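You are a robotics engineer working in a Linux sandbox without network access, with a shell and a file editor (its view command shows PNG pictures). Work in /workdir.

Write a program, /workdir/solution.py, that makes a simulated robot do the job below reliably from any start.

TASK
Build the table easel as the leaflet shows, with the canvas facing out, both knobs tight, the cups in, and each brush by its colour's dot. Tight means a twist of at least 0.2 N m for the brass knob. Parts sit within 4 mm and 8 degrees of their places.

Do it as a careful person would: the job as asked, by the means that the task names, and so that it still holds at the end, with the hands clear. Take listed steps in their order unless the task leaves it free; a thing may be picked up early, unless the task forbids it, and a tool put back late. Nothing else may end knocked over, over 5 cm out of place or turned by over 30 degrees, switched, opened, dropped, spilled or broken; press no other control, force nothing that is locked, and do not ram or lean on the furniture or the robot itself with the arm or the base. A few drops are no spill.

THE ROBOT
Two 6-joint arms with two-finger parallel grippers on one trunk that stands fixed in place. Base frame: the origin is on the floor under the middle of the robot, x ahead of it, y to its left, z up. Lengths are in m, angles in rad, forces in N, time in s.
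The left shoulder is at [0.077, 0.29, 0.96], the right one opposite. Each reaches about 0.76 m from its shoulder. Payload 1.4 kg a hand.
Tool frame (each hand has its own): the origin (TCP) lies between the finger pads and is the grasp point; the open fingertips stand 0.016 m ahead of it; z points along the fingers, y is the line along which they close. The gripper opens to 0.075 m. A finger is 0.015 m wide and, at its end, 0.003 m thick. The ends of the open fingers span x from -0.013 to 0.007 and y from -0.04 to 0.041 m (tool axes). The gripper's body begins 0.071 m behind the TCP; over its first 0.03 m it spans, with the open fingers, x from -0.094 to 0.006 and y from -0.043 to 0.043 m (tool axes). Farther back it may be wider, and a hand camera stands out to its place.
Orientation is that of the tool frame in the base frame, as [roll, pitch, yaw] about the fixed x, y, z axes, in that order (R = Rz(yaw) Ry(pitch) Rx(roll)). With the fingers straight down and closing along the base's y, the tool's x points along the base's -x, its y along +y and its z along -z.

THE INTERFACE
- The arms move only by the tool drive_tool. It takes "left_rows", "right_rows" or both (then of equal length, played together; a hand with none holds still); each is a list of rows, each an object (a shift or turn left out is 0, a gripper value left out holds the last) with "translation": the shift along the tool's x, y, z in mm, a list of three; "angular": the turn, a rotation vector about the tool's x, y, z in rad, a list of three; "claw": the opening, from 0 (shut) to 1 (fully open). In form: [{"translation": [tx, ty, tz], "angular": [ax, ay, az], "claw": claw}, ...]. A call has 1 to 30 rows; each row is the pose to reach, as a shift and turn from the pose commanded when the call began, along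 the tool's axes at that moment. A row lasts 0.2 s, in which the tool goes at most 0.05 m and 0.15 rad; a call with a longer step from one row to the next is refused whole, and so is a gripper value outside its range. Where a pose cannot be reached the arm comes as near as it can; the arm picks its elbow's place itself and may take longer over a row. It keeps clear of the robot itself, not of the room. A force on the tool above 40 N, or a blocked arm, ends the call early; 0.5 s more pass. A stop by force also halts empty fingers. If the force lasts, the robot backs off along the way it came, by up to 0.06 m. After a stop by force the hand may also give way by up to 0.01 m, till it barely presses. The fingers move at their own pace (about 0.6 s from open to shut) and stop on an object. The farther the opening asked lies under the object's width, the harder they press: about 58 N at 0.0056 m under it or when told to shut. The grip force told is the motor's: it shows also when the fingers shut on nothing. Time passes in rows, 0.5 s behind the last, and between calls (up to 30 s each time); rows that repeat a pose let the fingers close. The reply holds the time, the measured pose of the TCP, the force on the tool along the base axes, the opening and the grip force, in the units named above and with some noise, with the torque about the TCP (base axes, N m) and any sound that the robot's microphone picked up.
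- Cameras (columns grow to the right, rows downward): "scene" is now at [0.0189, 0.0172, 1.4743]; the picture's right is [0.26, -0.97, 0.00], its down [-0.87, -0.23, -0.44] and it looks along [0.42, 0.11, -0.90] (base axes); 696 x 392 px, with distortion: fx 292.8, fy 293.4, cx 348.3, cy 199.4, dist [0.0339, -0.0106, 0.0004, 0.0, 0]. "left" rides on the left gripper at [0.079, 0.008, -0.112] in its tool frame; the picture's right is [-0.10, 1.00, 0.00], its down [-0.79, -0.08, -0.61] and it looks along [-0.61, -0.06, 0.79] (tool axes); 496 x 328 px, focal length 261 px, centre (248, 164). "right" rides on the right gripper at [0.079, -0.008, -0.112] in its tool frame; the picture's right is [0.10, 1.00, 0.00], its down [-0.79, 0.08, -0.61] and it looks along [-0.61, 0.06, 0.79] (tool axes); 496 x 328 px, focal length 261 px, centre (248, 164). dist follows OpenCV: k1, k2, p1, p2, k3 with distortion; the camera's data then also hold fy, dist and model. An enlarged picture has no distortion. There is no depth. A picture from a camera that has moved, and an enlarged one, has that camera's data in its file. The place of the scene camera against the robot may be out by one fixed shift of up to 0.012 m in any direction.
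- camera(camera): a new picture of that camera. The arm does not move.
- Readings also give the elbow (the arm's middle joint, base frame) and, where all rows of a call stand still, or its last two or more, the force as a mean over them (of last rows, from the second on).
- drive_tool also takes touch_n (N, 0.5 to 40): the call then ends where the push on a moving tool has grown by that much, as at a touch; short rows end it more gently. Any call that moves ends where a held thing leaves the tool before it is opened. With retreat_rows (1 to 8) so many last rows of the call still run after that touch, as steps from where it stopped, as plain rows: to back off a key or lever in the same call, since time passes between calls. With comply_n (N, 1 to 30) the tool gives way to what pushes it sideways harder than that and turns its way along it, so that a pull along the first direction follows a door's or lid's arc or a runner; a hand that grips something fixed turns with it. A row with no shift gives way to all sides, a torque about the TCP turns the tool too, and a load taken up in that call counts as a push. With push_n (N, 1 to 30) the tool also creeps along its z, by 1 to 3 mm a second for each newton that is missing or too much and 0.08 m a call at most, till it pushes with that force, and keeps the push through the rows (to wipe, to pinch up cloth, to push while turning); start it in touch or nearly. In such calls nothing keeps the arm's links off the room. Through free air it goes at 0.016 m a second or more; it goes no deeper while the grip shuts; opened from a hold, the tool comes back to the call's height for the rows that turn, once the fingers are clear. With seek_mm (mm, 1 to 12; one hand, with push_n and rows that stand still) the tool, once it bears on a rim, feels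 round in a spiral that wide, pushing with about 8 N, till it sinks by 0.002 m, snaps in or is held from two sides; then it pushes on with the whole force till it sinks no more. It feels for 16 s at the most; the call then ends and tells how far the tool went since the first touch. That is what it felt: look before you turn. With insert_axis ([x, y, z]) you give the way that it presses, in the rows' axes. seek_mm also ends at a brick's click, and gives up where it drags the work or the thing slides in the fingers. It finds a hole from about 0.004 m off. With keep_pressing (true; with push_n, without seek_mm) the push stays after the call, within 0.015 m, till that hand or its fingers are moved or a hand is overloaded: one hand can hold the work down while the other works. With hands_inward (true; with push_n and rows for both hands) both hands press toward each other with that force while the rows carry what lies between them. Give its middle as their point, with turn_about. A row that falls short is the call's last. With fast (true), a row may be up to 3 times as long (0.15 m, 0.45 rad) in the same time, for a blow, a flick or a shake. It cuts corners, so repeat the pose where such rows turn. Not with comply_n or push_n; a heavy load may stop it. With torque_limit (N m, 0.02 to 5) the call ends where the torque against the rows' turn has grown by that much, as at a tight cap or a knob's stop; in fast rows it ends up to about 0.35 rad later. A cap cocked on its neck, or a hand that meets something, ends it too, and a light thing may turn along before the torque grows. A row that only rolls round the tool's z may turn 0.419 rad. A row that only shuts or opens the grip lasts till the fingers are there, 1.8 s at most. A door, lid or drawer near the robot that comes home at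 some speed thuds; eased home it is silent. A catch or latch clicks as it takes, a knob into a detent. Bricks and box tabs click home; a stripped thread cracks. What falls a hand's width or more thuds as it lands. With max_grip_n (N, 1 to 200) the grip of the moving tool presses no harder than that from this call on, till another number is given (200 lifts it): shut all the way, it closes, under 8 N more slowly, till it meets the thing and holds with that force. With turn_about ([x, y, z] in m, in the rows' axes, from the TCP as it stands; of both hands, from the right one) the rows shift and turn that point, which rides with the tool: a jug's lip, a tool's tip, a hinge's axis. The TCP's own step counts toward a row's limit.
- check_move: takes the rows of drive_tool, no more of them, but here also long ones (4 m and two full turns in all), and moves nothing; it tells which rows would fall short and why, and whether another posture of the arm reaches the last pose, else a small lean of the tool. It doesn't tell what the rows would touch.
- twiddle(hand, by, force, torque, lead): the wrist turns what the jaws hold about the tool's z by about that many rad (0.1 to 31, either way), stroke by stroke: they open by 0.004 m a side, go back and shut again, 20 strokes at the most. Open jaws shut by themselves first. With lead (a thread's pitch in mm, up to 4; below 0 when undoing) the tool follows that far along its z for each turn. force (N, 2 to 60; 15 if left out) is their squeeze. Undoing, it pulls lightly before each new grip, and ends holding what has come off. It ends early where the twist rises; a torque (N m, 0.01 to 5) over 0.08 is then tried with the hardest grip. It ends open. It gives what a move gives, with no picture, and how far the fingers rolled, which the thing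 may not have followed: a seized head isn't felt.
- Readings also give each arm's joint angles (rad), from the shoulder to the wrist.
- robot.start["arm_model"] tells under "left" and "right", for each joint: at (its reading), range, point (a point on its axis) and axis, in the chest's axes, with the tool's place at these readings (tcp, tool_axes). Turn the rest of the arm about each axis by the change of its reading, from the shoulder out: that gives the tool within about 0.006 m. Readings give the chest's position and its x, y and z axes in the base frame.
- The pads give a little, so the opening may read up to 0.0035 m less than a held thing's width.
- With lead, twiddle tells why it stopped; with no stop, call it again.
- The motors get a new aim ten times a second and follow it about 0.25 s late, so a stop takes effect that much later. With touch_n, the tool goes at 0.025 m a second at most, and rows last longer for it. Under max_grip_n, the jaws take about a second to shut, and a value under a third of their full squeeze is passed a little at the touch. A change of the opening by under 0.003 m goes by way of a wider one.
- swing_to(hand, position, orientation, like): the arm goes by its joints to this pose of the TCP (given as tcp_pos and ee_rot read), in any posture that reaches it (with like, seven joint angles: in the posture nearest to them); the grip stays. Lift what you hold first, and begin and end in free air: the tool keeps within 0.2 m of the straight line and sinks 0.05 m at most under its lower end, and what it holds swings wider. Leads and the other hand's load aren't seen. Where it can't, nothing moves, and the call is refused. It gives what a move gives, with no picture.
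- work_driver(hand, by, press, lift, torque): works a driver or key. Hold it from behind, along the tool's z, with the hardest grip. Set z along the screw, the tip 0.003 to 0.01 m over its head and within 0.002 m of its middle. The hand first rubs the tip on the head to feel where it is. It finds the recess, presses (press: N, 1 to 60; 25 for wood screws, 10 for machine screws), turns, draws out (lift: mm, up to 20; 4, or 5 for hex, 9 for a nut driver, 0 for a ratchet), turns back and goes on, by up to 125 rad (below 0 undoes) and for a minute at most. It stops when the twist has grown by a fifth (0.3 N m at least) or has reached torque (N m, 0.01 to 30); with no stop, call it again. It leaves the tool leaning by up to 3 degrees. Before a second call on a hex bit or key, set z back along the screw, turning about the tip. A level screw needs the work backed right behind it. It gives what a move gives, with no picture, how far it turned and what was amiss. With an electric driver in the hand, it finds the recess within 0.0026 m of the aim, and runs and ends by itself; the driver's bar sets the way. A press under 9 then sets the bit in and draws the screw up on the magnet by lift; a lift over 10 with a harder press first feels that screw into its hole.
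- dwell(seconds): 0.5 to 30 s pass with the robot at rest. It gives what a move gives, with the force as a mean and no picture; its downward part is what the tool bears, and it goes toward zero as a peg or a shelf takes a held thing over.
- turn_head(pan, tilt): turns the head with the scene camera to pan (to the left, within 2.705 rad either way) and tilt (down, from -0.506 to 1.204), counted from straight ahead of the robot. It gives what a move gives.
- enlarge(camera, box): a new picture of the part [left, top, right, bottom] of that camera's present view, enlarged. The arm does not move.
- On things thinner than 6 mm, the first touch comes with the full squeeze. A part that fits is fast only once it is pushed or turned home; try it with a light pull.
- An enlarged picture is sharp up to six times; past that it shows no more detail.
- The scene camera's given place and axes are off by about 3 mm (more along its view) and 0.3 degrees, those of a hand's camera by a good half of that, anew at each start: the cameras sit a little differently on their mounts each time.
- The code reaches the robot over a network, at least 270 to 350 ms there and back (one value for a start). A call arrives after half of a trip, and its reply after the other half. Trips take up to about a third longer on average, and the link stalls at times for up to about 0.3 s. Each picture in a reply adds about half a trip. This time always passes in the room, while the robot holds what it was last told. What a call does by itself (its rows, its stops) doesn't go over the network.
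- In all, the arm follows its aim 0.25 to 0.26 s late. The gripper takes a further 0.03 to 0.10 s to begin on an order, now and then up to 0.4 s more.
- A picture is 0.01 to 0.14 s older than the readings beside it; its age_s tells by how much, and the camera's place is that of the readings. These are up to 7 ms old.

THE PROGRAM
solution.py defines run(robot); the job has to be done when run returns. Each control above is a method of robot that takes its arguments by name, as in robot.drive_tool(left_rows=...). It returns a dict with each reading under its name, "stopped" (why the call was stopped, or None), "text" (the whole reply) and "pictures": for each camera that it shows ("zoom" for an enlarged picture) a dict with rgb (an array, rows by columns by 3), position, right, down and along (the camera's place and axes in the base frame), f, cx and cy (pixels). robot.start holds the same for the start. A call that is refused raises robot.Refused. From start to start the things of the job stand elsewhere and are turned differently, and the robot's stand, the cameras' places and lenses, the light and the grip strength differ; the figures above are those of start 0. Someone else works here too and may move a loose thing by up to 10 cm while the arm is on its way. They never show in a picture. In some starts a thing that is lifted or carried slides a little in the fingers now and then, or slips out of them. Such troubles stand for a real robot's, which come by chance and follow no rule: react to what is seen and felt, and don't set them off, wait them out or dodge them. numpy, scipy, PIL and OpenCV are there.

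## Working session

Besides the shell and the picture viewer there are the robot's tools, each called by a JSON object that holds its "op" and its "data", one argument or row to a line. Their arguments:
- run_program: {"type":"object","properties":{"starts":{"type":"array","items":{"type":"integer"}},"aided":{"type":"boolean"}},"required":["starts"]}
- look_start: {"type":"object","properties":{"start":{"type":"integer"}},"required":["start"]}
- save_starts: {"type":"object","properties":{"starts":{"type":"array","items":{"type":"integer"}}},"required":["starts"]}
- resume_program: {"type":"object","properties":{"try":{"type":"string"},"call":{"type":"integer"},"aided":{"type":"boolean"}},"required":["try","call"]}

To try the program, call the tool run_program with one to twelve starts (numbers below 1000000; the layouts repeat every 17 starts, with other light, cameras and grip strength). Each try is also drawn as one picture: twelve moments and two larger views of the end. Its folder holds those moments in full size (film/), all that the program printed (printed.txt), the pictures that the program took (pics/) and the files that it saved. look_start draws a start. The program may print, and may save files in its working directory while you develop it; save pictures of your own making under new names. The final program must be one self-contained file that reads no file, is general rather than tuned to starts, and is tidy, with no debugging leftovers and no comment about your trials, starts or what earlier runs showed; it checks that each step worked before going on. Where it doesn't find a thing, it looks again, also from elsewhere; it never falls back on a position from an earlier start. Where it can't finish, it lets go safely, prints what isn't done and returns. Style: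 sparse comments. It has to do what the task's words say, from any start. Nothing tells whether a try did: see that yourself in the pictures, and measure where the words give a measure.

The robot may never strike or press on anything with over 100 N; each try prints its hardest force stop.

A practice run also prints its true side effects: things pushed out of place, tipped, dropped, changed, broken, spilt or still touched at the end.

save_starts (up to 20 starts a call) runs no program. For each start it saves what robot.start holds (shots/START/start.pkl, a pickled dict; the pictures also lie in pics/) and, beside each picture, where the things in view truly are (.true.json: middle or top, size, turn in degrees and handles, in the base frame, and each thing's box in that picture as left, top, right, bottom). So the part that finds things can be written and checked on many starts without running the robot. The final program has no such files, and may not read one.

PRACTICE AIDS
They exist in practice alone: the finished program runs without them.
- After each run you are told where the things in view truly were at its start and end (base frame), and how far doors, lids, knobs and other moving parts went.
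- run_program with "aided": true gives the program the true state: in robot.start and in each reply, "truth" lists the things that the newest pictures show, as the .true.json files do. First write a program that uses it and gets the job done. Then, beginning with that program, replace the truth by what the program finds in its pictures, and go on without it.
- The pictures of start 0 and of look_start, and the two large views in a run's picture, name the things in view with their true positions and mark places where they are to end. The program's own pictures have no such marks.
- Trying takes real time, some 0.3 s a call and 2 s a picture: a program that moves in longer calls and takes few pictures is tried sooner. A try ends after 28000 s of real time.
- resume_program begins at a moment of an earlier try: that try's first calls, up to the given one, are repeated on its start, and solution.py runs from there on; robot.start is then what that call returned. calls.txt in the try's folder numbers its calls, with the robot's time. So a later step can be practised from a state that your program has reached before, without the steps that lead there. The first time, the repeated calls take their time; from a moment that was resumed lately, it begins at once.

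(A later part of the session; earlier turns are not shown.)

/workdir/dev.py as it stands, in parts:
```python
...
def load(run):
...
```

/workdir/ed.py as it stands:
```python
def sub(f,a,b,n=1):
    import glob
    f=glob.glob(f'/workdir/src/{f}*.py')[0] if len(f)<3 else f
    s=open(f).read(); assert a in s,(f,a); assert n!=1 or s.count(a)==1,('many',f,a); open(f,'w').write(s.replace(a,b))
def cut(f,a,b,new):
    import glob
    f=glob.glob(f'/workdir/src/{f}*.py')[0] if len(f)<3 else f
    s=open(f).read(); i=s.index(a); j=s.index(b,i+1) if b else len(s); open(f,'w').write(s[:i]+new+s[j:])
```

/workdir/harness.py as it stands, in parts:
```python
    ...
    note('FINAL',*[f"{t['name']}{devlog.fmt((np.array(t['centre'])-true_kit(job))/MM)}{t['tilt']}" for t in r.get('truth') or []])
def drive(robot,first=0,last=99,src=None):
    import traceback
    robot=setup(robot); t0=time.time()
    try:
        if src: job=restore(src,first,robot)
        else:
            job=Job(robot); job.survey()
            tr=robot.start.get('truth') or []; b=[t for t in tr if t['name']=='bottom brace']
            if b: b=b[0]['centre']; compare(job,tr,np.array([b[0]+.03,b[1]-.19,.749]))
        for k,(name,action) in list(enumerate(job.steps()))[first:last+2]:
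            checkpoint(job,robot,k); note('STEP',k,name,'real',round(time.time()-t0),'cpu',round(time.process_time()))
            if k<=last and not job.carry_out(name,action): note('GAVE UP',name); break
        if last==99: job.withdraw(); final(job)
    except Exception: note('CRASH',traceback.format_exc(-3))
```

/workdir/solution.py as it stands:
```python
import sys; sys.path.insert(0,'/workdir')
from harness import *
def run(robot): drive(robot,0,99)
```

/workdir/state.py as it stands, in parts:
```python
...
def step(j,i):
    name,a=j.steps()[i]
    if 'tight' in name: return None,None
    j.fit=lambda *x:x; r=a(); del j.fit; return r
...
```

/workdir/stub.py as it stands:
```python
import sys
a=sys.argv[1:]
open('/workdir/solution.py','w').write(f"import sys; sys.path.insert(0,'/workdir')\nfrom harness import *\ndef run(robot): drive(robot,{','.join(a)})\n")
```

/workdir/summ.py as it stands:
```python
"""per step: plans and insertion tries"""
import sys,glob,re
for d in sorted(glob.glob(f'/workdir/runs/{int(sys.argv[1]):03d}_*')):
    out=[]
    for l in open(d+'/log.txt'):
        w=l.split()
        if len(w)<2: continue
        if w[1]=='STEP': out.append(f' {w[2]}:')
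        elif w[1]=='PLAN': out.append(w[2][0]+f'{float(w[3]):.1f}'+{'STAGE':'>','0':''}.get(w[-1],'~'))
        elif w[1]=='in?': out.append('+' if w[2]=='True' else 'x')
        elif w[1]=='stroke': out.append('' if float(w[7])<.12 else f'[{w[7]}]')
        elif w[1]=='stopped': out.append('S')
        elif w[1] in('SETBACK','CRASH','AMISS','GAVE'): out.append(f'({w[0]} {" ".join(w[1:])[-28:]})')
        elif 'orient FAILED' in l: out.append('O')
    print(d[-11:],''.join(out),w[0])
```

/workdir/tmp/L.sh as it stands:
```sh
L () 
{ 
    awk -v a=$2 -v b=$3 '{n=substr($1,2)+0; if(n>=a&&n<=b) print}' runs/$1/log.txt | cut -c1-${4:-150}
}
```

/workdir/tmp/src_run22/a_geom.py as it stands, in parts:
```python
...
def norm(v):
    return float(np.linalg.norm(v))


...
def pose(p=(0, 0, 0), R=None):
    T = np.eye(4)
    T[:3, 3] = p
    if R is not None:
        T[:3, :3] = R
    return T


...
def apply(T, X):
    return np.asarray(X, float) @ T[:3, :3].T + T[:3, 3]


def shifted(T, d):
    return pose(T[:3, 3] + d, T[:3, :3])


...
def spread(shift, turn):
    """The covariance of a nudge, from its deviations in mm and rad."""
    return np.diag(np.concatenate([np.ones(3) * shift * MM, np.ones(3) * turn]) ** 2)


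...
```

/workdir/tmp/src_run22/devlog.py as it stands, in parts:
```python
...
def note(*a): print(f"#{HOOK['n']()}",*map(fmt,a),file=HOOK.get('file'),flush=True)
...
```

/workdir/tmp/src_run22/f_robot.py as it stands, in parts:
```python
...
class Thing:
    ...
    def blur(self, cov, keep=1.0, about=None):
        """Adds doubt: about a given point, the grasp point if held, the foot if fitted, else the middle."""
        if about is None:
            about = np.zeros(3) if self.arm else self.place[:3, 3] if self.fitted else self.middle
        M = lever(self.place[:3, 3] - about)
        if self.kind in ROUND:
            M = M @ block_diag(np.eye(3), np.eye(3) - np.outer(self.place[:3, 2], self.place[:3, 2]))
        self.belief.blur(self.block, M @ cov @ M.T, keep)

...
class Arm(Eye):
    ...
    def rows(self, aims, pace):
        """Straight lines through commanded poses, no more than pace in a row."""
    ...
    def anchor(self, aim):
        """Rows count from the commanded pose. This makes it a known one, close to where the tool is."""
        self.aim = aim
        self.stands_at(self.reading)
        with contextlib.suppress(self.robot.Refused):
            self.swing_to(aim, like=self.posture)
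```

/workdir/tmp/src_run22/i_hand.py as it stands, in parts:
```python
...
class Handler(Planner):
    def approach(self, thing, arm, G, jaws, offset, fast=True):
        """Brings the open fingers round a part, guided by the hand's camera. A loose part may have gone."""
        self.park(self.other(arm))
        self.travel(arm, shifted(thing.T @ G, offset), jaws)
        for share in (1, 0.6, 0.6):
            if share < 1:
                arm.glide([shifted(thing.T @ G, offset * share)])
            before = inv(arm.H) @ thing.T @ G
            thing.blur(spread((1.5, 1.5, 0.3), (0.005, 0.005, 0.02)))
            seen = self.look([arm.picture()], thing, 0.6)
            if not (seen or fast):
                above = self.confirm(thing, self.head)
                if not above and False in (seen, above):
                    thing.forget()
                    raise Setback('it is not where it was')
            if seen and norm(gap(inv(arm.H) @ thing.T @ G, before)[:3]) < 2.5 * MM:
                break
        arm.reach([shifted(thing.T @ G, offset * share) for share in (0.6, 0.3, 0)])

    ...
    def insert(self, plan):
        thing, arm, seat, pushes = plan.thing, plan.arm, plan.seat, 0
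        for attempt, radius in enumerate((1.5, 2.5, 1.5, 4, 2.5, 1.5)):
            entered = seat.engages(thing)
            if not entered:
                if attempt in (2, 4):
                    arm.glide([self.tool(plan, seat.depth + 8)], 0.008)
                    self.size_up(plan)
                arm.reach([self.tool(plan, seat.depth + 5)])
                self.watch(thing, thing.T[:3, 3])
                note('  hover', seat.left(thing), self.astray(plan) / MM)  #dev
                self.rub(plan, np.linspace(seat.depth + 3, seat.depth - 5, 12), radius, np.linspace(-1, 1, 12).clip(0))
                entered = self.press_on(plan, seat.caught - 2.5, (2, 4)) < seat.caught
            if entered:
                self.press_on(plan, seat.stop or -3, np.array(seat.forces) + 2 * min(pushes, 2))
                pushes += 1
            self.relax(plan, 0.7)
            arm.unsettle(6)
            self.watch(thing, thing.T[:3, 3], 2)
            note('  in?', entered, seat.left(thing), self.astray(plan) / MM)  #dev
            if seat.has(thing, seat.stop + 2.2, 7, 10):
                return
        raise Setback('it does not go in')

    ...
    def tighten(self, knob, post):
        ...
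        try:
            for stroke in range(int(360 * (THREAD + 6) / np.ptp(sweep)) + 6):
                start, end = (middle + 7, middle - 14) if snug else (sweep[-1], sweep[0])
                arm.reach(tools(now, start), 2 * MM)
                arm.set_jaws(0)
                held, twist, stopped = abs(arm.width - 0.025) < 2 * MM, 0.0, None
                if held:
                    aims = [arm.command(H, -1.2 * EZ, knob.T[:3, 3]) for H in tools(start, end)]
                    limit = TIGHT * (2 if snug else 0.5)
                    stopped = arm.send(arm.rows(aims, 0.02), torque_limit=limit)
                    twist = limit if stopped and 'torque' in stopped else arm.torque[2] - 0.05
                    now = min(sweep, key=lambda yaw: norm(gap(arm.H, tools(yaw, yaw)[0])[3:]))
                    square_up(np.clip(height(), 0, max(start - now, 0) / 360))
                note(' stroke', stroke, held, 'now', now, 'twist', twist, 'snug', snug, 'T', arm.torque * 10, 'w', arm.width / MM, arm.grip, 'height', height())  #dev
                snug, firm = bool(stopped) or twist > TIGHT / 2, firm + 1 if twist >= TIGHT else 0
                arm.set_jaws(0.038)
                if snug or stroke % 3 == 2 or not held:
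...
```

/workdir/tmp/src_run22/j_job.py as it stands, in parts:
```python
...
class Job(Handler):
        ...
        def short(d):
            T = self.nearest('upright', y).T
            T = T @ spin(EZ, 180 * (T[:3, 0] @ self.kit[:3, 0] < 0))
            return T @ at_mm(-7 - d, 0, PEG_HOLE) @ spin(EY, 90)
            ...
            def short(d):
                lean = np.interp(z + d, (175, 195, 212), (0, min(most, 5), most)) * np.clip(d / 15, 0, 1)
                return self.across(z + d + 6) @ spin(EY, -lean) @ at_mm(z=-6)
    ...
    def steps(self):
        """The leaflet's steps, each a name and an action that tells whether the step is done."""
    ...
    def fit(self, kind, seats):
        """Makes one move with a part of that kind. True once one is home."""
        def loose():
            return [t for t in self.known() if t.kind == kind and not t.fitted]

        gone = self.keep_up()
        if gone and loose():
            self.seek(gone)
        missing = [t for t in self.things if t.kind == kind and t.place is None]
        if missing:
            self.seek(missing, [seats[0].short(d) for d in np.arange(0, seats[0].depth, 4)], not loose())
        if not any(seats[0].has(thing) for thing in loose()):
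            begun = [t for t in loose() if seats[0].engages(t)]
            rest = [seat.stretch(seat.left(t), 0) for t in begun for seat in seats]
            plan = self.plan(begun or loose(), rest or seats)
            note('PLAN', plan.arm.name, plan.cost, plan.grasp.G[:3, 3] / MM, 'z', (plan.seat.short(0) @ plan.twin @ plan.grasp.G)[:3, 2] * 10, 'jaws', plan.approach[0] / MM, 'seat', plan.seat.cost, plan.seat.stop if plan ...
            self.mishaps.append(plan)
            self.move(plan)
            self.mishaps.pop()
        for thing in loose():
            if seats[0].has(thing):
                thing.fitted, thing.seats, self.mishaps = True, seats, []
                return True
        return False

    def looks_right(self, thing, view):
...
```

```bash
cd /workdir && cat > tmp/slide.py <<'E'
import glob,re,sys
for d in sorted(glob.glob('runs/0*/log.txt')):
    if int(d[5:8])<int(sys.argv[1]): continue
    st=0; n=0; out=[]
    for l in open(d):
        w=l.split()
        if len(w)<3: continue
        if w[1]=='gripped': st=1; n+=1; kind=None
        elif w[1] in('rub','SETBACK'): st=0
        elif st and w[1]=='follow':
            k=w[3] if w[2] in('FAILED','UNSURE') else w[2]; kind=kind or k
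            if k==kind:
                v=[float(x) for x in l[l.index('[')+1:l.index(']')].split()]; x2=float(w[w.index('x2')+1])
                if x2>6 or w[2]=='FAILED': out.append(l.strip()[:130])
    print(d,n); print(*['   '+o for o in out],sep='\n') if out else 0
E
python tmp/slide.py 15; grep -l "left the tool" runs/*/log.txt; ./py - <<'E'
from harness import *
import collections
for run in('22_30','22_39','22_24','22_20'):
    C=load(run); ks=collections.Counter(k for c in C if isinstance(c[2],dict) for k in c[2] if not k.startswith(('left','right')))
    print(run,dict(ks))
    print([(n,c[2][k]) for n,c in enumerate(C) if isinstance(c[2],dict) for k in c[2] if 'sound' in k or 'heard' in k])
E
```

```text
runs/015_start0/log.txt 1
runs/016_start0/log.txt 0
runs/017_start1/log.txt 3
   #94   follow upright r53:0.99/0.2 s13:0.77/-0.5 l154:0.87/0.7 col 0.83 x2 10.92 [0.5 -0.2 -1.7 -1.1 -2.7 0.8]
runs/017_start2/log.txt 25
   #163   follow upright r62:0.92/-0.2 s171:0.80/0.8 col 0.96 x2 8.22 [-0.1 -2.0 1.1 -1.2 9.5 -4.4]
   #170   follow upright r51:0.99/0.2 s33:0.66/-0.6 l151:0.75/1.1 col 0.84 x2 10.43 [0.4 -0.2 1.5 -0.9 -2.6 7.0]
   #287   follow upright r119:0.83/0.6 s62:0.45/0.6 col 0.98 x2 6.57 [-0.3 -0.4 2.1 -2.1 4.6 -10.0]
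   #360   follow canvas r97:0.78/-0.4 s226:0.92/-0.5 col 0.98 x2 10.00 [0.7 -0.9 0.7 0.3 -6.1 -2.3]
runs/017_start5/log.txt 3
runs/017_start9/log.txt 7
   #293 follow FAILED peg r18:0.51/0.4 col 0.75 x2 0.36 [0.0 0.0 0.0 0.0 0.0 0.0]
runs/018_start1/log.txt 0
runs/019_start1/log.txt 0
runs/019_start9/log.txt 0
runs/020_start18/log.txt 1
runs/020_start19/log.txt 2
runs/020_start22/log.txt 2
   #165   follow upright l63:0.97/0.2 col 0.58 x2 15.90 [-5.9 0.7 -5.6 3.2 40.2 -0.9]
runs/020_start23/log.txt 1
runs/021_start18/log.txt 20
   #402 follow FAILED rail l154:0.87/-0.4 col 0.25 x2 0.12 [0.0 0.0 0.0 0.0 0.0 0.0]
   #608   follow knob l52:0.78/-0.3 col 0.90 x2 9.98 [-0.2 0.4 -0.4 -10.7 3.9 -0.6]
runs/021_start19/log.txt 23
   #161   follow upright r49:0.99/0.3 s31:0.75/0.4 l156:0.75/0.4 col 0.85 x2 6.82 [0.4 -0.2 -1.3 -1.6 -4.2 3.1]
   #353   follow canvas r87:0.75/-0.5 s211:0.94/-0.2 col 0.98 x2 11.84 [0.6 4.8 -3.2 56.2 -7.8 0.4]
   #450   follow clamp l125:0.89/-0.6 s284:0.67/-1.9 col 0.88 x2 7.54 [0.2 0.3 -0.7 0.1 -31.4 -0.5]
   #521 follow FAILED knob l18:0.60/0.1 col 0.90 x2 1.68 [0.0 0.0 0.0 0.0 0.0 0.0]
runs/021_start22/log.txt 17
   #114   follow upright r52:0.98/0.2 s34:0.90/0.0 l157:0.87/0.6 col 0.78 x2 9.38 [1.5 0.4 -1.3 1.8 -7.0 6.3]
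   #714 follow FAILED cup r81:0.81/-0.4 col 0.11 x2 0.95 [0.0 0.0 0.0 0.0 0.0 0.0]
   #786   follow cup r68:0.73/-1.0 col 0.41 x2 9.97 [1.3 -1.0 -6.2 89.4 90.7 4.9]
   #848   follow cup r67:0.73/-0.7 col 0.47 x2 8.51 [0.9 -0.6 -5.3 89.1 91.9 5.1]
   #856 follow FAILED cup r67:0.74/-0.4 s0:0.00/0.0 col 0.22 x2 0.08 [0.0 0.0 0.0 0.0 0.0 0.0]
   #856 follow FAILED cup r76:0.67/-0.2 s0:0.00/0.0 col 0.22 x2 0.69 [0.0 0.0 0.0 0.0 0.0 0.0]
runs/021_start23/log.txt 15
runs/022_start20/log.txt 20
   #389   follow rail l170:0.86/-1.3 col 0.88 x2 23.50 [-0.4 0.1 -7.3 -2.0 7.9 -8.1]
   #693   follow cup l99:0.80/-0.1 col 0.84 x2 15.59 [0.7 0.6 -0.1 11.8 -29.7 -0.1]
   #732   follow cup l72:0.61/0.0 col 0.90 x2 12.84 [0.6 0.5 0.3 21.1 -18.0 0.1]
   #736   follow cup r73:0.82/0.4 s0:0.00/0.0 l75:0.74/-0.6 col 0.76 x2 8.81 [0.2 0.3 -0.0 13.4 -21.6 -0.1]
runs/022_start24/log.txt 17
   #262   follow ledge l155:0.97/0.0 s289:0.95/0.3 col 0.99 x2 6.65 [-0.0 -1.1 -0.6 -0.2 -0.9 -2.4]
runs/022_start30/log.txt 18
   #288   follow canvas r86:0.81/-1.1 s207:0.94/-0.4 col 0.98 x2 25.20 [0.8 2.9 -4.2 49.3 -4.4 6.9]
   #325   follow clamp l109:0.97/-0.7 s210:0.82/-2.6 col 0.90 x2 6.80 [-0.2 -0.5 2.1 -17.0 12.6 -4.3]
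runs/022_start39/log.txt 19
   #163   follow upright r57:0.95/0.1 s165:0.82/0.7 col 0.96 x2 9.49 [0.7 -2.2 -0.9 -2.3 -2.7 -13.1]
   #171   follow upright r49:0.97/0.3 s24:0.83/0.3 l152:0.82/0.4 col 0.83 x2 7.60 [-0.6 1.5 0.7 8.7 3.1 -2.5]
runs/016_start0/log.txt
runs/017_start2/log.txt
runs/021_start18/log.txt
runs/021_start23/log.txt
22_30 {'stopped': 848, 'text': 848, 'time_s': 517, 'chest position': 517, 'chest axes': 517, 'head pan, tilt': 517, 'truth': 848, 'pictures': 848, 'arm_model': 1, 'taken': 141, '2.70 times; it has an f, cx and cy of its own': 1, '2.86 times; it has an f, cx and cy of its own': 1, '2.79 times; it has an f, cx and cy of its own': 2, '5.93 times; it has an f, cx and cy of its own': 17, '5.58 times; it has an f, cx and cy of its own': 1, '5.92 times; it has an f, cx and cy of its own': 58, 'every row is in reach': 59, '2.56 times; it has an f, cx and cy of its own': 24, '3.28 times; it has an f, cx and cy of its own': 4, '5.91 times; it has an f, cx and cy of its own': 7, '3.38 times; it has an f, cx and cy of its own': 1, '3.25 times; it has an f, cx and cy of its own': 1, '3.37 times; it has an f, cx and cy of its own': 1, '5.83 times; it has an f, cx and cy of its own': 1, '5.44 times; it has an f, cx and cy of its own': 1, '5.76 times; it has an f, cx and cy of its own': 2, 'stops so far': 419, 'stopped in row 7 (right hand)': 1, '4.96 times; it has an f, cx and cy of its own': 1, '5.22 times; it has an f, cx and cy of its own': 1, '2.72 times; it has an f, cx and cy of its own': 1, '2.88 times; it has an f, cx and cy of its own': 1, '5.67 times; it has an f, cx and cy of its own': 1, '2.60 times; it has an f, cx and cy of its own': 1, '2.62 times; it has an f, cx and cy of its own': 1, 'stopped in row 14 (left hand)': 1, 'stopped in row 11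 (right hand)': 1, '4.39 times; it has an f, cx and cy of its own': 1, '4.25 times; it has an f, cx and cy of its own': 1}
[]
22_39 {'stopped': 919, 'text': 919, 'time_s': 566, 'chest position': 566, 'chest axes': 566, 'head pan, tilt': 566, 'truth': 919, 'pictures': 919, 'arm_model': 1, 'taken': 147, '2.38 times; it has an f, cx and cy of its own': 1, '2.49 times; it has an f, cx and cy of its own': 1, '2.43 times; it has an f, cx and cy of its own': 1, '5.93 times; it has an f, cx and cy of its own': 43, '4.82 times; it has an f, cx and cy of its own': 1, '5.66 times; it has an f, cx and cy of its own': 4, '5.92 times; it has an f, cx and cy of its own': 25, '5.94 times; it has an f, cx and cy of its own': 2, '5.50 times; it has an f, cx and cy of its own': 4, '5.58 times; it has an f, cx and cy of its own': 1, '5.21 times; it has an f, cx and cy of its own': 1, 'every row is in reach': 63, '2.25 times; it has an f, cx and cy of its own': 23, '3.28 times; it has an f, cx and cy of its own': 3, '5.91 times; it has an f, cx and cy of its own': 5, '3.26 times; it has an f, cx and cy of its own': 1, '3.37 times; it has an f, cx and cy of its own': 1, '3.35 times; it has an f, cx and cy of its own': 5, '3.31 times; it has an f, cx and cy of its own': 4, '5.35 times; it has an f, cx and cy of its own': 1, '4.72 times; it has an f, cx and cy of its own': 1, '5.02 times; it has an f, cx and cy of its own': 2, '4.30 times; it has an f, cx and cy of its own': 1, '4.50 times; it has an f, cx and cy of its own': 1, '5.83 times; it has an f, cx and cy of its own': 1, '5.08 times; it has an f, cx and cy of its own': 1, '4.95 times; it has an f, cx and cy of its own': 1, '5.22 times; it has an f, cx and cy of its own': 1, '5.43 times; it has an f, cx and cy of its own': 1, '2.64 times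; it has an f, cx and cy of its own': 2, '2.67 times; it has an f, cx and cy of its own': 1, 'stopped in row 12 (right hand)': 1, '3.38 times; it has an f, cx and cy of its own': 1, '3.99 times; it has an f, cx and cy of its own': 1, '3.83 times; it has an f, cx and cy of its own': 1}
[]
22_24 {'stopped': 852, 'text': 852, 'time_s': 511, 'chest position': 511, 'chest axes': 511, 'head pan, tilt': 511, 'truth': 852, 'pictures': 852, 'arm_model': 1, 'taken': 136, '2.42 times; it has an f, cx and cy of its own': 5, '2.54 times; it has an f, cx and cy of its own': 5, '2.48 times; it has an f, cx and cy of its own': 5, '5.93 times; it has an f, cx and cy of its own': 21, '5.01 times; it has an f, cx and cy of its own': 1, '5.60 times; it has an f, cx and cy of its own': 6, '5.92 times; it has an f, cx and cy of its own': 39, '5.91 times; it has an f, cx and cy of its own': 10, '5.28 times; it has an f, cx and cy of its own': 1, '5.22 times; it has an f, cx and cy of its own': 1, '5.50 times; it has an f, cx and cy of its own': 2, 'every row is in reach': 62, '2.29 times; it has an f, cx and cy of its own': 22, '3.25 times; it has an f, cx and cy of its own': 1, '3.24 times; it has an f, cx and cy of its own': 3, '3.35 times; it has an f, cx and cy of its own': 2, '5.15 times; it has an f, cx and cy of its own': 3, '3.22 times; it has an f, cx and cy of its own': 1, '5.14 times; it has an f, cx and cy of its own': 1, '4.90 times; it has an f, cx and cy of its own': 1, '2.58 times; it has an f, cx and cy of its own': 1, '2.56 times; it has an f, cx and cy of its own': 1, '2.77 times; it has an f, cx and cy of its own': 1, '4.41 times; it has an f, cx and cy of its own': 1, '4.67 times; it has an f, cx and cy of its own': 1, '5.75 times; it has an f, cx and cy of its own': 1, '5.23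 times; it has an f, cx and cy of its own': 1, '5.59 times; it has an f, cx and cy of its own': 1, '5.09 times; it has an f, cx and cy of its own': 1, '5.44 times; it has an f, cx and cy of its own': 1, '5.94 times; it has an f, cx and cy of its own': 1, 'stopped in row 15 (left hand)': 1, '3.87 times; it has an f, cx and cy of its own': 1, '3.72 times; it has an f, cx and cy of its own': 1}
[]
22_20 {'stopped': 876, 'text': 876, 'time_s': 528, 'chest position': 528, 'chest axes': 528, 'head pan, tilt': 528, 'truth': 876, 'pictures': 876, 'arm_model': 1, 'taken': 145, '1.96 times; it has an f, cx and cy of its own': 1, '2.07 times; it has an f, cx and cy of its own': 1, '2.02 times; it has an f, cx and cy of its own': 1, '5.93 times; it has an f, cx and cy of its own': 23, '4.07 times; it has an f, cx and cy of its own': 1, '4.60 times; it has an f, cx and cy of its own': 1, '4.77 times; it has an f, cx and cy of its own': 1, '5.92 times; it has an f, cx and cy of its own': 34, '4.59 times; it has an f, cx and cy of its own': 1, '4.54 times; it has an f, cx and cy of its own': 3, '4.39 times; it has an f, cx and cy of its own': 2, '5.66 times; it has an f, cx and cy of its own': 1, 'every row is in reach': 65, '1.88 times; it has an f, cx and cy of its own': 24, '3.28 times; it has an f, cx and cy of its own': 8, '3.25 times; it has an f, cx and cy of its own': 2, '3.22 times; it has an f, cx and cy of its own': 1, '3.35 times; it has an f, cx and cy of its own': 3, '4.44 times; it has an f, cx and cy of its own': 1, '5.91 times; it has an f, cx and cy of its own': 10, '4.49 times; it has an f, cx and cy of its own': 2, '3.95 times; it has an f, cx and cy of its own': 1, '4.12 times; it has an f, cx and cy of its own': 2, '5.20 times; it has an f, cx and cy of its own':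 1, '3.56 times; it has an f, cx and cy of its own': 1, '3.76 times; it has an f, cx and cy of its own': 1, '4.65 times; it has an f, cx and cy of its own': 1, '4.94 times; it has an f, cx and cy of its own': 2, '5.02 times; it has an f, cx and cy of its own': 1, '4.25 times; it has an f, cx and cy of its own': 2, '2.60 times; it has an f, cx and cy of its own': 2, '2.65 times; it has an f, cx and cy of its own': 1, 'stopped in row 16 (left hand)': 1, 'stopped in row 11 (right hand)': 1, '3.40 times; it has an f, cx and cy of its own': 1, '3.15 times; it has an f, cx and cy of its own': 1}
[]
```

```bash
cd /workdir && . tmp/L.sh; grep -n -B8 -A14 "left the tool" runs/017_start2/log.txt | grep -v orient | cut -c1-170 | head -60; L 022_start20 380 400 170 | grep -v orient; L 022_start30 280 296 170 | grep -v orient; L 020_start22 158 172 170 | grep -v orient
```

```text
872-#617   follow knob l51:0.78/0.1 col 0.93 x2 12.67 [2.4 -0.0 -0.2 5.0 1.8 0.0]
873-#618    reach [0.6 -1.6 -0.4]
874-#620  stroke 15 True now -91 twist 0.06 T [0.5 -0.9 0.6] w 25.10 32.30 height 0.53
875-#622    reach [-0.1 -1.1 -0.5]
876-#624  stroke 16 True now -91 twist 0.05 T [-0.2 -1.0 0.5] w 24.90 32.50 height 0.18
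877-#626    reach [-1.8 -0.5 -0.8]
878-#627    reach [0.4 2.9 -0.6]
879-#628    reach [-0.3 2.3 -0.5]
880:#630 stopped stopped in row 19 (left hand): the held thing left the tool; the commanded pose is now the measured one
881-#630  stroke 17 True now -77 twist -0.04 T [0.3 0.3 -0.4] w 0.00 42.00 height -0.00
883-#632   follow knob l40:0.87/0.2 col 0.94 x2 1.55 [-0.8 -0.2 0.3 2.2 -1.2 0.0]
884-#633    reach [-1.1 -0.2 -0.3]
885:#635 stopped stopped in row 12 (left hand): the held thing left the tool; the commanded pose is now the measured one
886-#635  stroke 18 True now -21 twist 0.01 T [0.5 -0.8 0.1] w 0.00 4.50 height 0.08
887-#637    reach [-3.8 -0.8 -1.6]
888-#638    reach [-1.0 2.9 -0.1]
889-#639    reach [-0.7 2.4 0.4]
890:#641 stopped stopped in row 9 (left hand): the held thing left the tool; the commanded pose is now the measured one
891-#641  stroke 19 True now 7 twist -0.03 T [1.3 1.0 -0.3] w 0.00 15.00 height 0.00
892-#643    reach [12.3 0.1 0.9]
893-#644    reach [7.6 1.3 -0.1]
894-#645    reach [6.5 2.3 -0.1]
895-#646    reach [5.8 2.3 -0.7]
896-#648  stroke 20 False now 35 twist 0.00 T [-0.3 -0.6 0.3] w 0.00 26.60 height 0.00
898-#650   follow knob l18:0.87/-0.8 col 0.90 x2 0.67 [0.4 1.0 -0.7 -3.3 8.7 0.0]
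899-#651    reach [1.4 20.7 -0.2]
900-#652    reach [0.9 19.7 -0.1]
901-#653    reach [0.9 19.6 -0.3]
902-#654    reach [0.9 19.6 -0.4]
903-#656  stroke 21 False now 35 twist 0.00 T [0.2 0.0 0.1] w 0.90 0.10 height -0.74
905-#658   follow knob l22:0.59/-1.2 col 0.70 x2 3.50 [-1.8 5.0 -0.7 -4.7 7.1 -0.0]
906-#659    reach [0.4 22.7 0.5]
907-#660    reach [0.4 22.8 1.1]
908-#661    reach [0.3 22.7 1.1]
909-#662    reach [-6.1 3.3 -0.5]
910:#665 stopped stopped in row 9 (left hand): the held thing left the tool; the commanded pose is now the measured one
911-#665  stroke 22 True now 0 twist -0.03 T [-1.4 -0.8 -0.3] w 0.00 15.00 height -1.44
912-#667    reach [4.0 2.5 2.6]
913-#668    reach [-0.2 -0.5 1.6]
914-#670  stroke 23 True now -91 twist 0.28 T [0.7 -0.2 2.8] w 24.90 31.30 height -1.44
916-#672   follow knob l33:0.84/-1.3 col 0.93 x2 13.02 [1.5 -0.6 1.9 1.0 -5.2 -0.0]
917-#673    reach [-2.7 -3.6 -0.1]
918-#674    reach [-2.4 -3.5 0.5]
919-#675    reach [-0.4 -1.6 -0.5]
920-#677  stroke 24 True now -91 twist 0.31 T [0.2 -0.4 3.1] w 24.90 35.00 height 0.17
922-#679   follow knob l46:0.84/-0.8 col 0.93 x2 2.39 [0.6 -0.3 0.7 7.4 2.9 0.1]
923-#680    reach [1.0 -0.6 0.3]
924-#682  stroke 25 True now -91 twist 0.35 T [-0.1 -0.3 3.5] w 24.90 42.40 height 0.50
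#381   follow clamp l98:0.96/-0.2 s321:0.84/-2.4 col 0.94 x2 1.03 [-0.2 0.2 -0.2 4.6 20.5 -1.6]
#381      true [-9.0 0.0 179.0] err [0.0 0.0 1.5] tilt 0.4/1 dyaw 0.5
#381 RESULT clamp [-0.7 0.7 1.3 6.2 4.8 5.1]
#381 STEP 9 top rail real 1137 cpu 88
#382   follow base s280:0.94/-0.3 col 0.98 x2 0.26 [0.1 0.2 0.0 0.0 0.0 -0.1]
#382 PLAN left 1.14 [-0.0 7.9 14.2] z [0.0 -6.4 -7.7] jaws 43.70 seat 0.00 0
#382   route 62
#385   follow rail l145:0.89/0.2 col 0.92 x2 0.17 [-0.1 -0.3 0.1 -0.6 1.9 1.0]
#385      true [-30.0 390.0 15.0] err [0.2 -0.2 0.0] tilt 0.4/0 dyaw 0.2
#386    reach [0.6 0.7 0.5]
#387 gripped 26.90 27.70 60.20 [-2.3 -0.6 1.2]
#388   lift [0.2 -1.4 -0.1 0.1 0.3 -1.9]
#389   follow rail l170:0.86/-1.3 col 0.88 x2 23.50 [-0.4 0.1 -7.3 -2.0 7.9 -8.1]
#389      true [-30.0 389.0 41.0] err [-0.5 -0.4 0.8] tilt 0.7/1 dyaw -0.0
#389   route 51
#393   follow rail l170:0.78/-0.6 s310:0.88/-0.1 col 0.97 x2 5.13 [-0.3 0.5 -0.7 1.8 9.1 0.3]
#393      true [-4.0 2.0 253.0] err [1.1 0.2 -0.1] tilt 0.8/1 dyaw -0.4
#393   doubt 0.34
#394    reach [1.4 -1.5 0.0]
#395    reach [0.5 0.1 -0.3]
#397   follow rail l169:0.79/-0.4 s320:0.88/-0.1 col 0.97 x2 0.81 [-0.1 -0.2 -0.3 -0.2 3.8 0.3]
#397      true [-3.0 0.0 243.0] err [0.3 -0.3 -0.1] tilt 0.5/0 dyaw -0.5
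#397   hover 28.02 [-0.7 0.2 -0.0 -3.4 7.4 1.1]
#398   rub 18.00 1.00 left 11.82 [-0.6 0.0 -0.0 13.5 13.2 1.0] F [1.6 -0.2 1.0] lag [2.4 1.6 -4.6 2.8 -1.6 -1.4]
#399   rub 7.82 1.00 left 2.04 [-0.0 1.1 -0.0 10.9 12.5 2.5] F [-5.7 2.6 -2.4] lag [-0.5 2.4 -5.1 3.2 -1.1 0.1]
#400   rub -3.00 1.00 left -0.55 [2.8 -0.4 0.0 -1.5 -12.3 4.3] F [-10.0 2.3 -2.2] lag [-0.2 17.9 -4.5 16.3 -0.6 -3.7]
#280   follow canvas r94:0.83/-0.8 col 0.88 x2 3.56 [-0.7 -1.2 -0.2 8.8 -0.0 2.6]
#280      true [80.0 -325.0 50.0] err [0.0 -0.1 -0.4] tilt 0.2/0 dyaw 0.2
#281    reach [0.3 0.7 0.3]
#282 gripped 12.40 12.90 59.10 [-1.1 -1.5 3.7]
#283   lift [1.2 -0.6 -0.3 -7.2 -10.4 3.7]
#284   follow canvas r88:0.83/-0.0 col 0.75 x2 0.90 [-0.5 -0.1 1.0 -6.5 5.4 -1.3]
#284      true [74.0 -323.0 85.0] err [-0.2 -0.3 -0.6] tilt 12.7/13 dyaw -0.3
#284   route 179
#288   follow canvas r86:0.81/-1.1 s207:0.94/-0.4 col 0.98 x2 25.20 [0.8 2.9 -4.2 49.3 -4.4 6.9]
#288   follow upright r150:0.67/-1.2 s42:0.83/-0.2 col 0.75 x2 13.57 [0.1 -0.0 -0.5 -2.3 -6.1 6.5]
#288      true [-17.0 -1.0 150.0] err [-0.5 -0.2 0.0] tilt 4.5/4 dyaw 0.7
#288   doubt 0.29
#289    reach [-0.1 2.2 0.9]
#290    reach [1.4 -0.2 1.1]
#291    reach [-0.8 0.0 -0.0]
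#293   follow canvas r84:0.75/-0.1 s208:0.93/-0.5 col 0.98 x2 1.13 [0.2 -0.4 -0.2 -2.1 -1.2 -0.8]
#293      true [-17.0 -1.0 144.0] err [0.3 0.1 0.2] tilt 3.2/3 dyaw -0.4
#293   hover 16.35 [0.7 0.3 0.0 -2.4 -3.3 -3.9]
#294   rub 6.80 1.00 left 4.28 [-3.2 1.4 -0.0 -11.0 0.6 5.0] F [7.7 2.7 0.7] lag [-4.1 7.3 -8.3 1.5 6.5 -1.5]
#295   rub 0.28 2.00 left -0.03 [-2.9 1.6 -0.0 -0.5 7.9 5.1] F [-7.6 -3.1 -1.0] lag [-0.5 20.2 -10.4 9.8 -11.5 -3.4]
#296   rub -3.00 1.00 left 0.66 [-0.3 2.0 -0.0 4.5 1.2 -0.2] F [5.5 2.0 3.3] lag [-0.3 21.4 -15.1 10.8 -6.2 0.7]
#158   follow upright l106:0.90/1.9 col 0.69 x2 3.74 [-3.4 0.4 -1.3 -2.3 -2.6 -10.9]
#158      true [0.0 -190.0 114.0] err [5.9 0.2 6.2] tilt 1.0/0 dyaw 2.3
#160   follow upright l105:0.93/1.3 col 0.69 x2 1.30 [-2.6 0.0 0.1 0.4 3.3 -5.6]
#160      true [0.0 -190.0 114.0] err [3.6 0.2 6.2] tilt 1.1/0 dyaw 1.9
#161    reach [1.2 1.4 0.7]
#162    reach [-0.9 -0.7 -0.2]
#163 gripped 19.00 20.00 54.30 [-1.1 2.4 -0.1]
#164   lift [1.6 0.4 2.3 -1.5 -0.9 2.6]
#165   follow upright l63:0.97/0.2 col 0.58 x2 15.90 [-5.9 0.7 -5.6 3.2 40.2 -0.9]
#165      true [0.0 -190.0 151.0] err [2.0 0.3 0.6] tilt 3.4/0 dyaw 2.1
#165   route 0
#169   follow upright l63:0.97/0.2 s0:0.00/0.0 col 0.58 x2 0.30 [1.7 -0.0 -0.3 -0.2 -17.1 -0.6]
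#169      true [-4.0 70.0 156.0] err [1.2 0.3 -0.4] tilt 0.8/3 dyaw 2.0
#169   doubt 3.39
#169   route 3
#172   follow upright r72:0.76/-0.4 col 0.92 x2 1.63 [2.9 -0.2 -0.5 -1.4 -35.4 -6.8]
#172      true [-4.0 70.0 156.0] err [0.1 0.3 -1.0] tilt 2.7/3 dyaw 1.7
```

```bash
cd /workdir && cat > tmp/e4.py <<'E'
from ed import *
sub('i',"for share in (0.6, 0.3, 0)])","for share in (0.6, 0.3, 0.16, 0.08, 0.03, 0)])")
sub('i',"seat.has(thing, seat.stop + 2.2, 7, 10)","seat.has(thing, seat.stop + 1.5 + 0.7 * max(pushes, 1), 7, 10)")
sub('i',"limit = TIGHT * (2 if snug else 0.5)","limit = TIGHT if snug else TIGHT / 2")
sub('f',"""        if self.kind in ROUND:
            M = M @""","""        if self.fitted and self.kind == 'upright':  # it can only rock in its mortise
            M[:, :3] *= 0.15
        if self.kind in ROUND:
            M = M @""")
sub('j',"""                thing.fitted, thing.seats, self.mishaps = True, seats, []
""","""                thing.fitted, thing.seats, self.mishaps = True, seats, []
                if kind == 'upright':
                    thing.put(pose(seats[0].short(0)[:3, 3], thing.T[:3, :3]), spread(3, 0.012))
""")
sub('harness.py',"def drive(robot,first=0,last=99,src=None):",'''def inject(job,robot,drops,step):
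    """lets the held part fall, to practise the recovery: drops = {step: share of the carry, or 0 for the lift}"""
    send=Arm.send
    def dropping(arm,aims,jaws=None,**kw):
        who=[f.name for f in __import__('traceback').extract_stack()]; when=drops.get(step[0])
        if arm.held and when is not None and aims and ('lift' in who if when==0 else 'travel' in who and norm(aims[-1][:2,3]-arm.aim[:2,3])>.07):
            del drops[step[0]]; send(arm,aims[:max(1,int(len(aims)*(when or .9)))]); w=arm.width
            send(arm,[arm.aim]*4,w+.008); send(arm,[arm.aim]*2,0); note('INJECTED drop',arm.held.kind,apply(inv(job.kit),arm.held.middle)/MM,'w',arm.width/MM)
            if arm.width>.003: send(arm,[arm.aim]*2,w+.01); send(arm,arm.rows([shifted(arm.aim,EZ*.02-arm.aim[:3,2]*.03)],.02)); send(arm,[arm.aim]*2,0)
            arm.anchor(arm.reading); return 'the held thing left the tool'
        return send(arm,aims,jaws,**kw)
    Arm.send=dropping
def drive(robot,first=0,last=99,src=None,drops={}):''')
sub('harness.py',"""        for k,(name,action) in list(enumerate(job.steps()))[first:last+2]:
""","""        step=[0]; inject(job,robot,dict(drops.get(int(os.getcwd().split('start')[-1].split('_')[0]),{})),step)
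        for k,(name,action) in list(enumerate(job.steps()))[first:last+2]:
            step[0]=k
""")
sub('harness.py',"note('GAVE UP',name); break","\n                note('GAVE UP',name)\n                if k<10: break")
sub('summ.py',"'GAVE')","'GAVE','INJECTED')")
E
./py tmp/e4.py; ls runs | tail -12; python stub.py 0 99 None "{21:{2:.5,7:0,14:.5,16:0},25:{3:.5,4:.5,10:.4,17:.5},33:{6:.4,9:0,12:0,15:.9,18:.3},27:{5:.8,8:.4,9:.6,19:.8}}"; python mock.py 8; cat solution.py
```

```text
020_start18
020_start19
020_start22
020_start23
021_start18
021_start19
021_start22
021_start23
022_start20
022_start24
022_start30
022_start39
8 [0.42 0.05] upr:r1.4 upr:r1.3 bra:l2.0 peg:r2.6> peg:r2.5 (17s) peg:r2.6> peg:r2.2 (16s) led:l2.1 can:r1.6 cla:l2.4> cla:l1.5 (28s) rai:l0.9 kno:l1.6 turn:l-84..49/45 kno:r1.6 turn:r-35..98/45 cup:r1.0 cup:r1.1 red:r2.0 yel:r1.9 gre:r1.6 blu:r1.5 calls 664 pics 234 t 1158
#27 PLAN right 1.35 [-1.7 0.0 131.0] z [8.7 0.0 -5.0] jaws 36.00 seat 0.00 0
#27   route 7
#34   route 1
#55 PLAN right 1.26 [-1.7 0.0 131.0] z [8.7 0.0 -5.0] jaws 36.00 seat 0.00 0
#55   route 34
#62   route 0
#83 PLAN left 2.03 [-2.7 22.8 18.5] z [2.0 -2.6 -9.4] jaws 49.56 seat 0.00 0
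#83   route 52
#86   route 11
#93   route 138
#119 PLAN right 2.63 [-11.4 0.0 -11.0] z [0.4 0.8 -10.0] jaws 30.00 seat 0.05 STAGE
#120   route 58
#142 PLAN right 2.46 [-9.2 0.0 -19.2] z [7.1 5.0 -5.0] jaws 30.00 seat 0.00 0
#142   route 1
#149   route 155
#171 PLAN right 2.59 [-11.4 0.0 -11.0] z [0.4 0.8 -10.0] jaws 30.00 seat 0.05 STAGE
#171   route 65
#178   route 0
#189 PLAN right 2.18 [-9.2 0.0 -21.2] z [7.1 5.0 -5.0] jaws 30.00 seat 0.00 0
#189   route 0
#196   route 142
#218 PLAN left 2.10 [-7.8 31.8 18.8] z [1.4 -1.7 -9.8] jaws 60.82 seat 0.00 0
#218   route 10
#228   route 51
#254 PLAN right 1.56 [-0.0 -0.7 90.9] z [0.2 3.4 -9.4] jaws 28.90 seat 0.30 0
#255   route 25
#267   route 129
#286 PLAN left 2.36 [-9.5 -0.9 17.8] z [0.1 -0.9 -10.0] jaws 58.15 seat 0.40 STAGE
#287   route 46
#298   route 0
#309 PLAN left 1.45 [-9.6 2.8 18.3] z [1.5 -2.6 -9.5] jaws 64.15 seat 0.00 0
#309   route 3
#317   route 41
#342 PLAN left 0.91 [-0.0 4.9 15.2] z [0.0 -4.2 -9.1] jaws 43.70 seat 0.00 0
#342   route 20
#349   route 66
#371 PLAN left 1.62 [-9.1 0.0 17.2] z [6.6 -3.8 -6.4] jaws 41.80 seat 0.00 0
#371   route 53
#378   route 0
#397   route 0
#429 PLAN right 1.63 [-8.3 0.0 17.8] z [5.0 5.0 -7.1] jaws 41.80 seat 0.00 0
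#429   route 0
#439   route 1
#490 PLAN right 1.01 [0.0 0.0 40.0] z [0.0 0.0 -10.0] jaws 46.00 seat 0.00 0
#490   route 3
#497   route 52
#517 PLAN right 1.14 [-5.0 0.0 40.7] z [1.3 4.8 -8.7] jaws 46.00 seat 0.00 0
#518   route 73
#525   route 15
#545 PLAN right 1.99 [-1.3 0.0 61.5] z [3.2 5.6 -7.7] jaws 24.00 seat 0.00 0
#546   route 8
#553   route 47
#573 PLAN right 1.94 [-1.5 0.0 53.3] z [3.8 6.6 -6.4] jaws 30.00 seat 0.00 0
#574   route 16
#581   route 34
#601 PLAN right 1.56 [-1.3 0.0 53.5] z [5.6 3.2 -7.7] jaws 30.00 seat 0.00 0
#602   route 12
#609   route 5
#629 PLAN right 1.55 [-1.3 0.0 53.5] z [3.2 5.6 -7.7] jaws 30.00 seat 0.00 0
#630   route 12
import sys; sys.path.insert(0,'/workdir')
from harness import *
def run(robot): drive(robot,0,99,None,{21:{2:.5,7:0,14:.5,16:0},25:{3:.5,4:.5,10:.4,17:.5},33:{6:.4,9:0,12:0,15:.9,18:.3},27:{5:.8,8:.4,9:.6,19:.8}})
```

```bash
cd /workdir && rm -rf tmp/src_run23 && cp -r src tmp/src_run23
```

```text
(no output)
```

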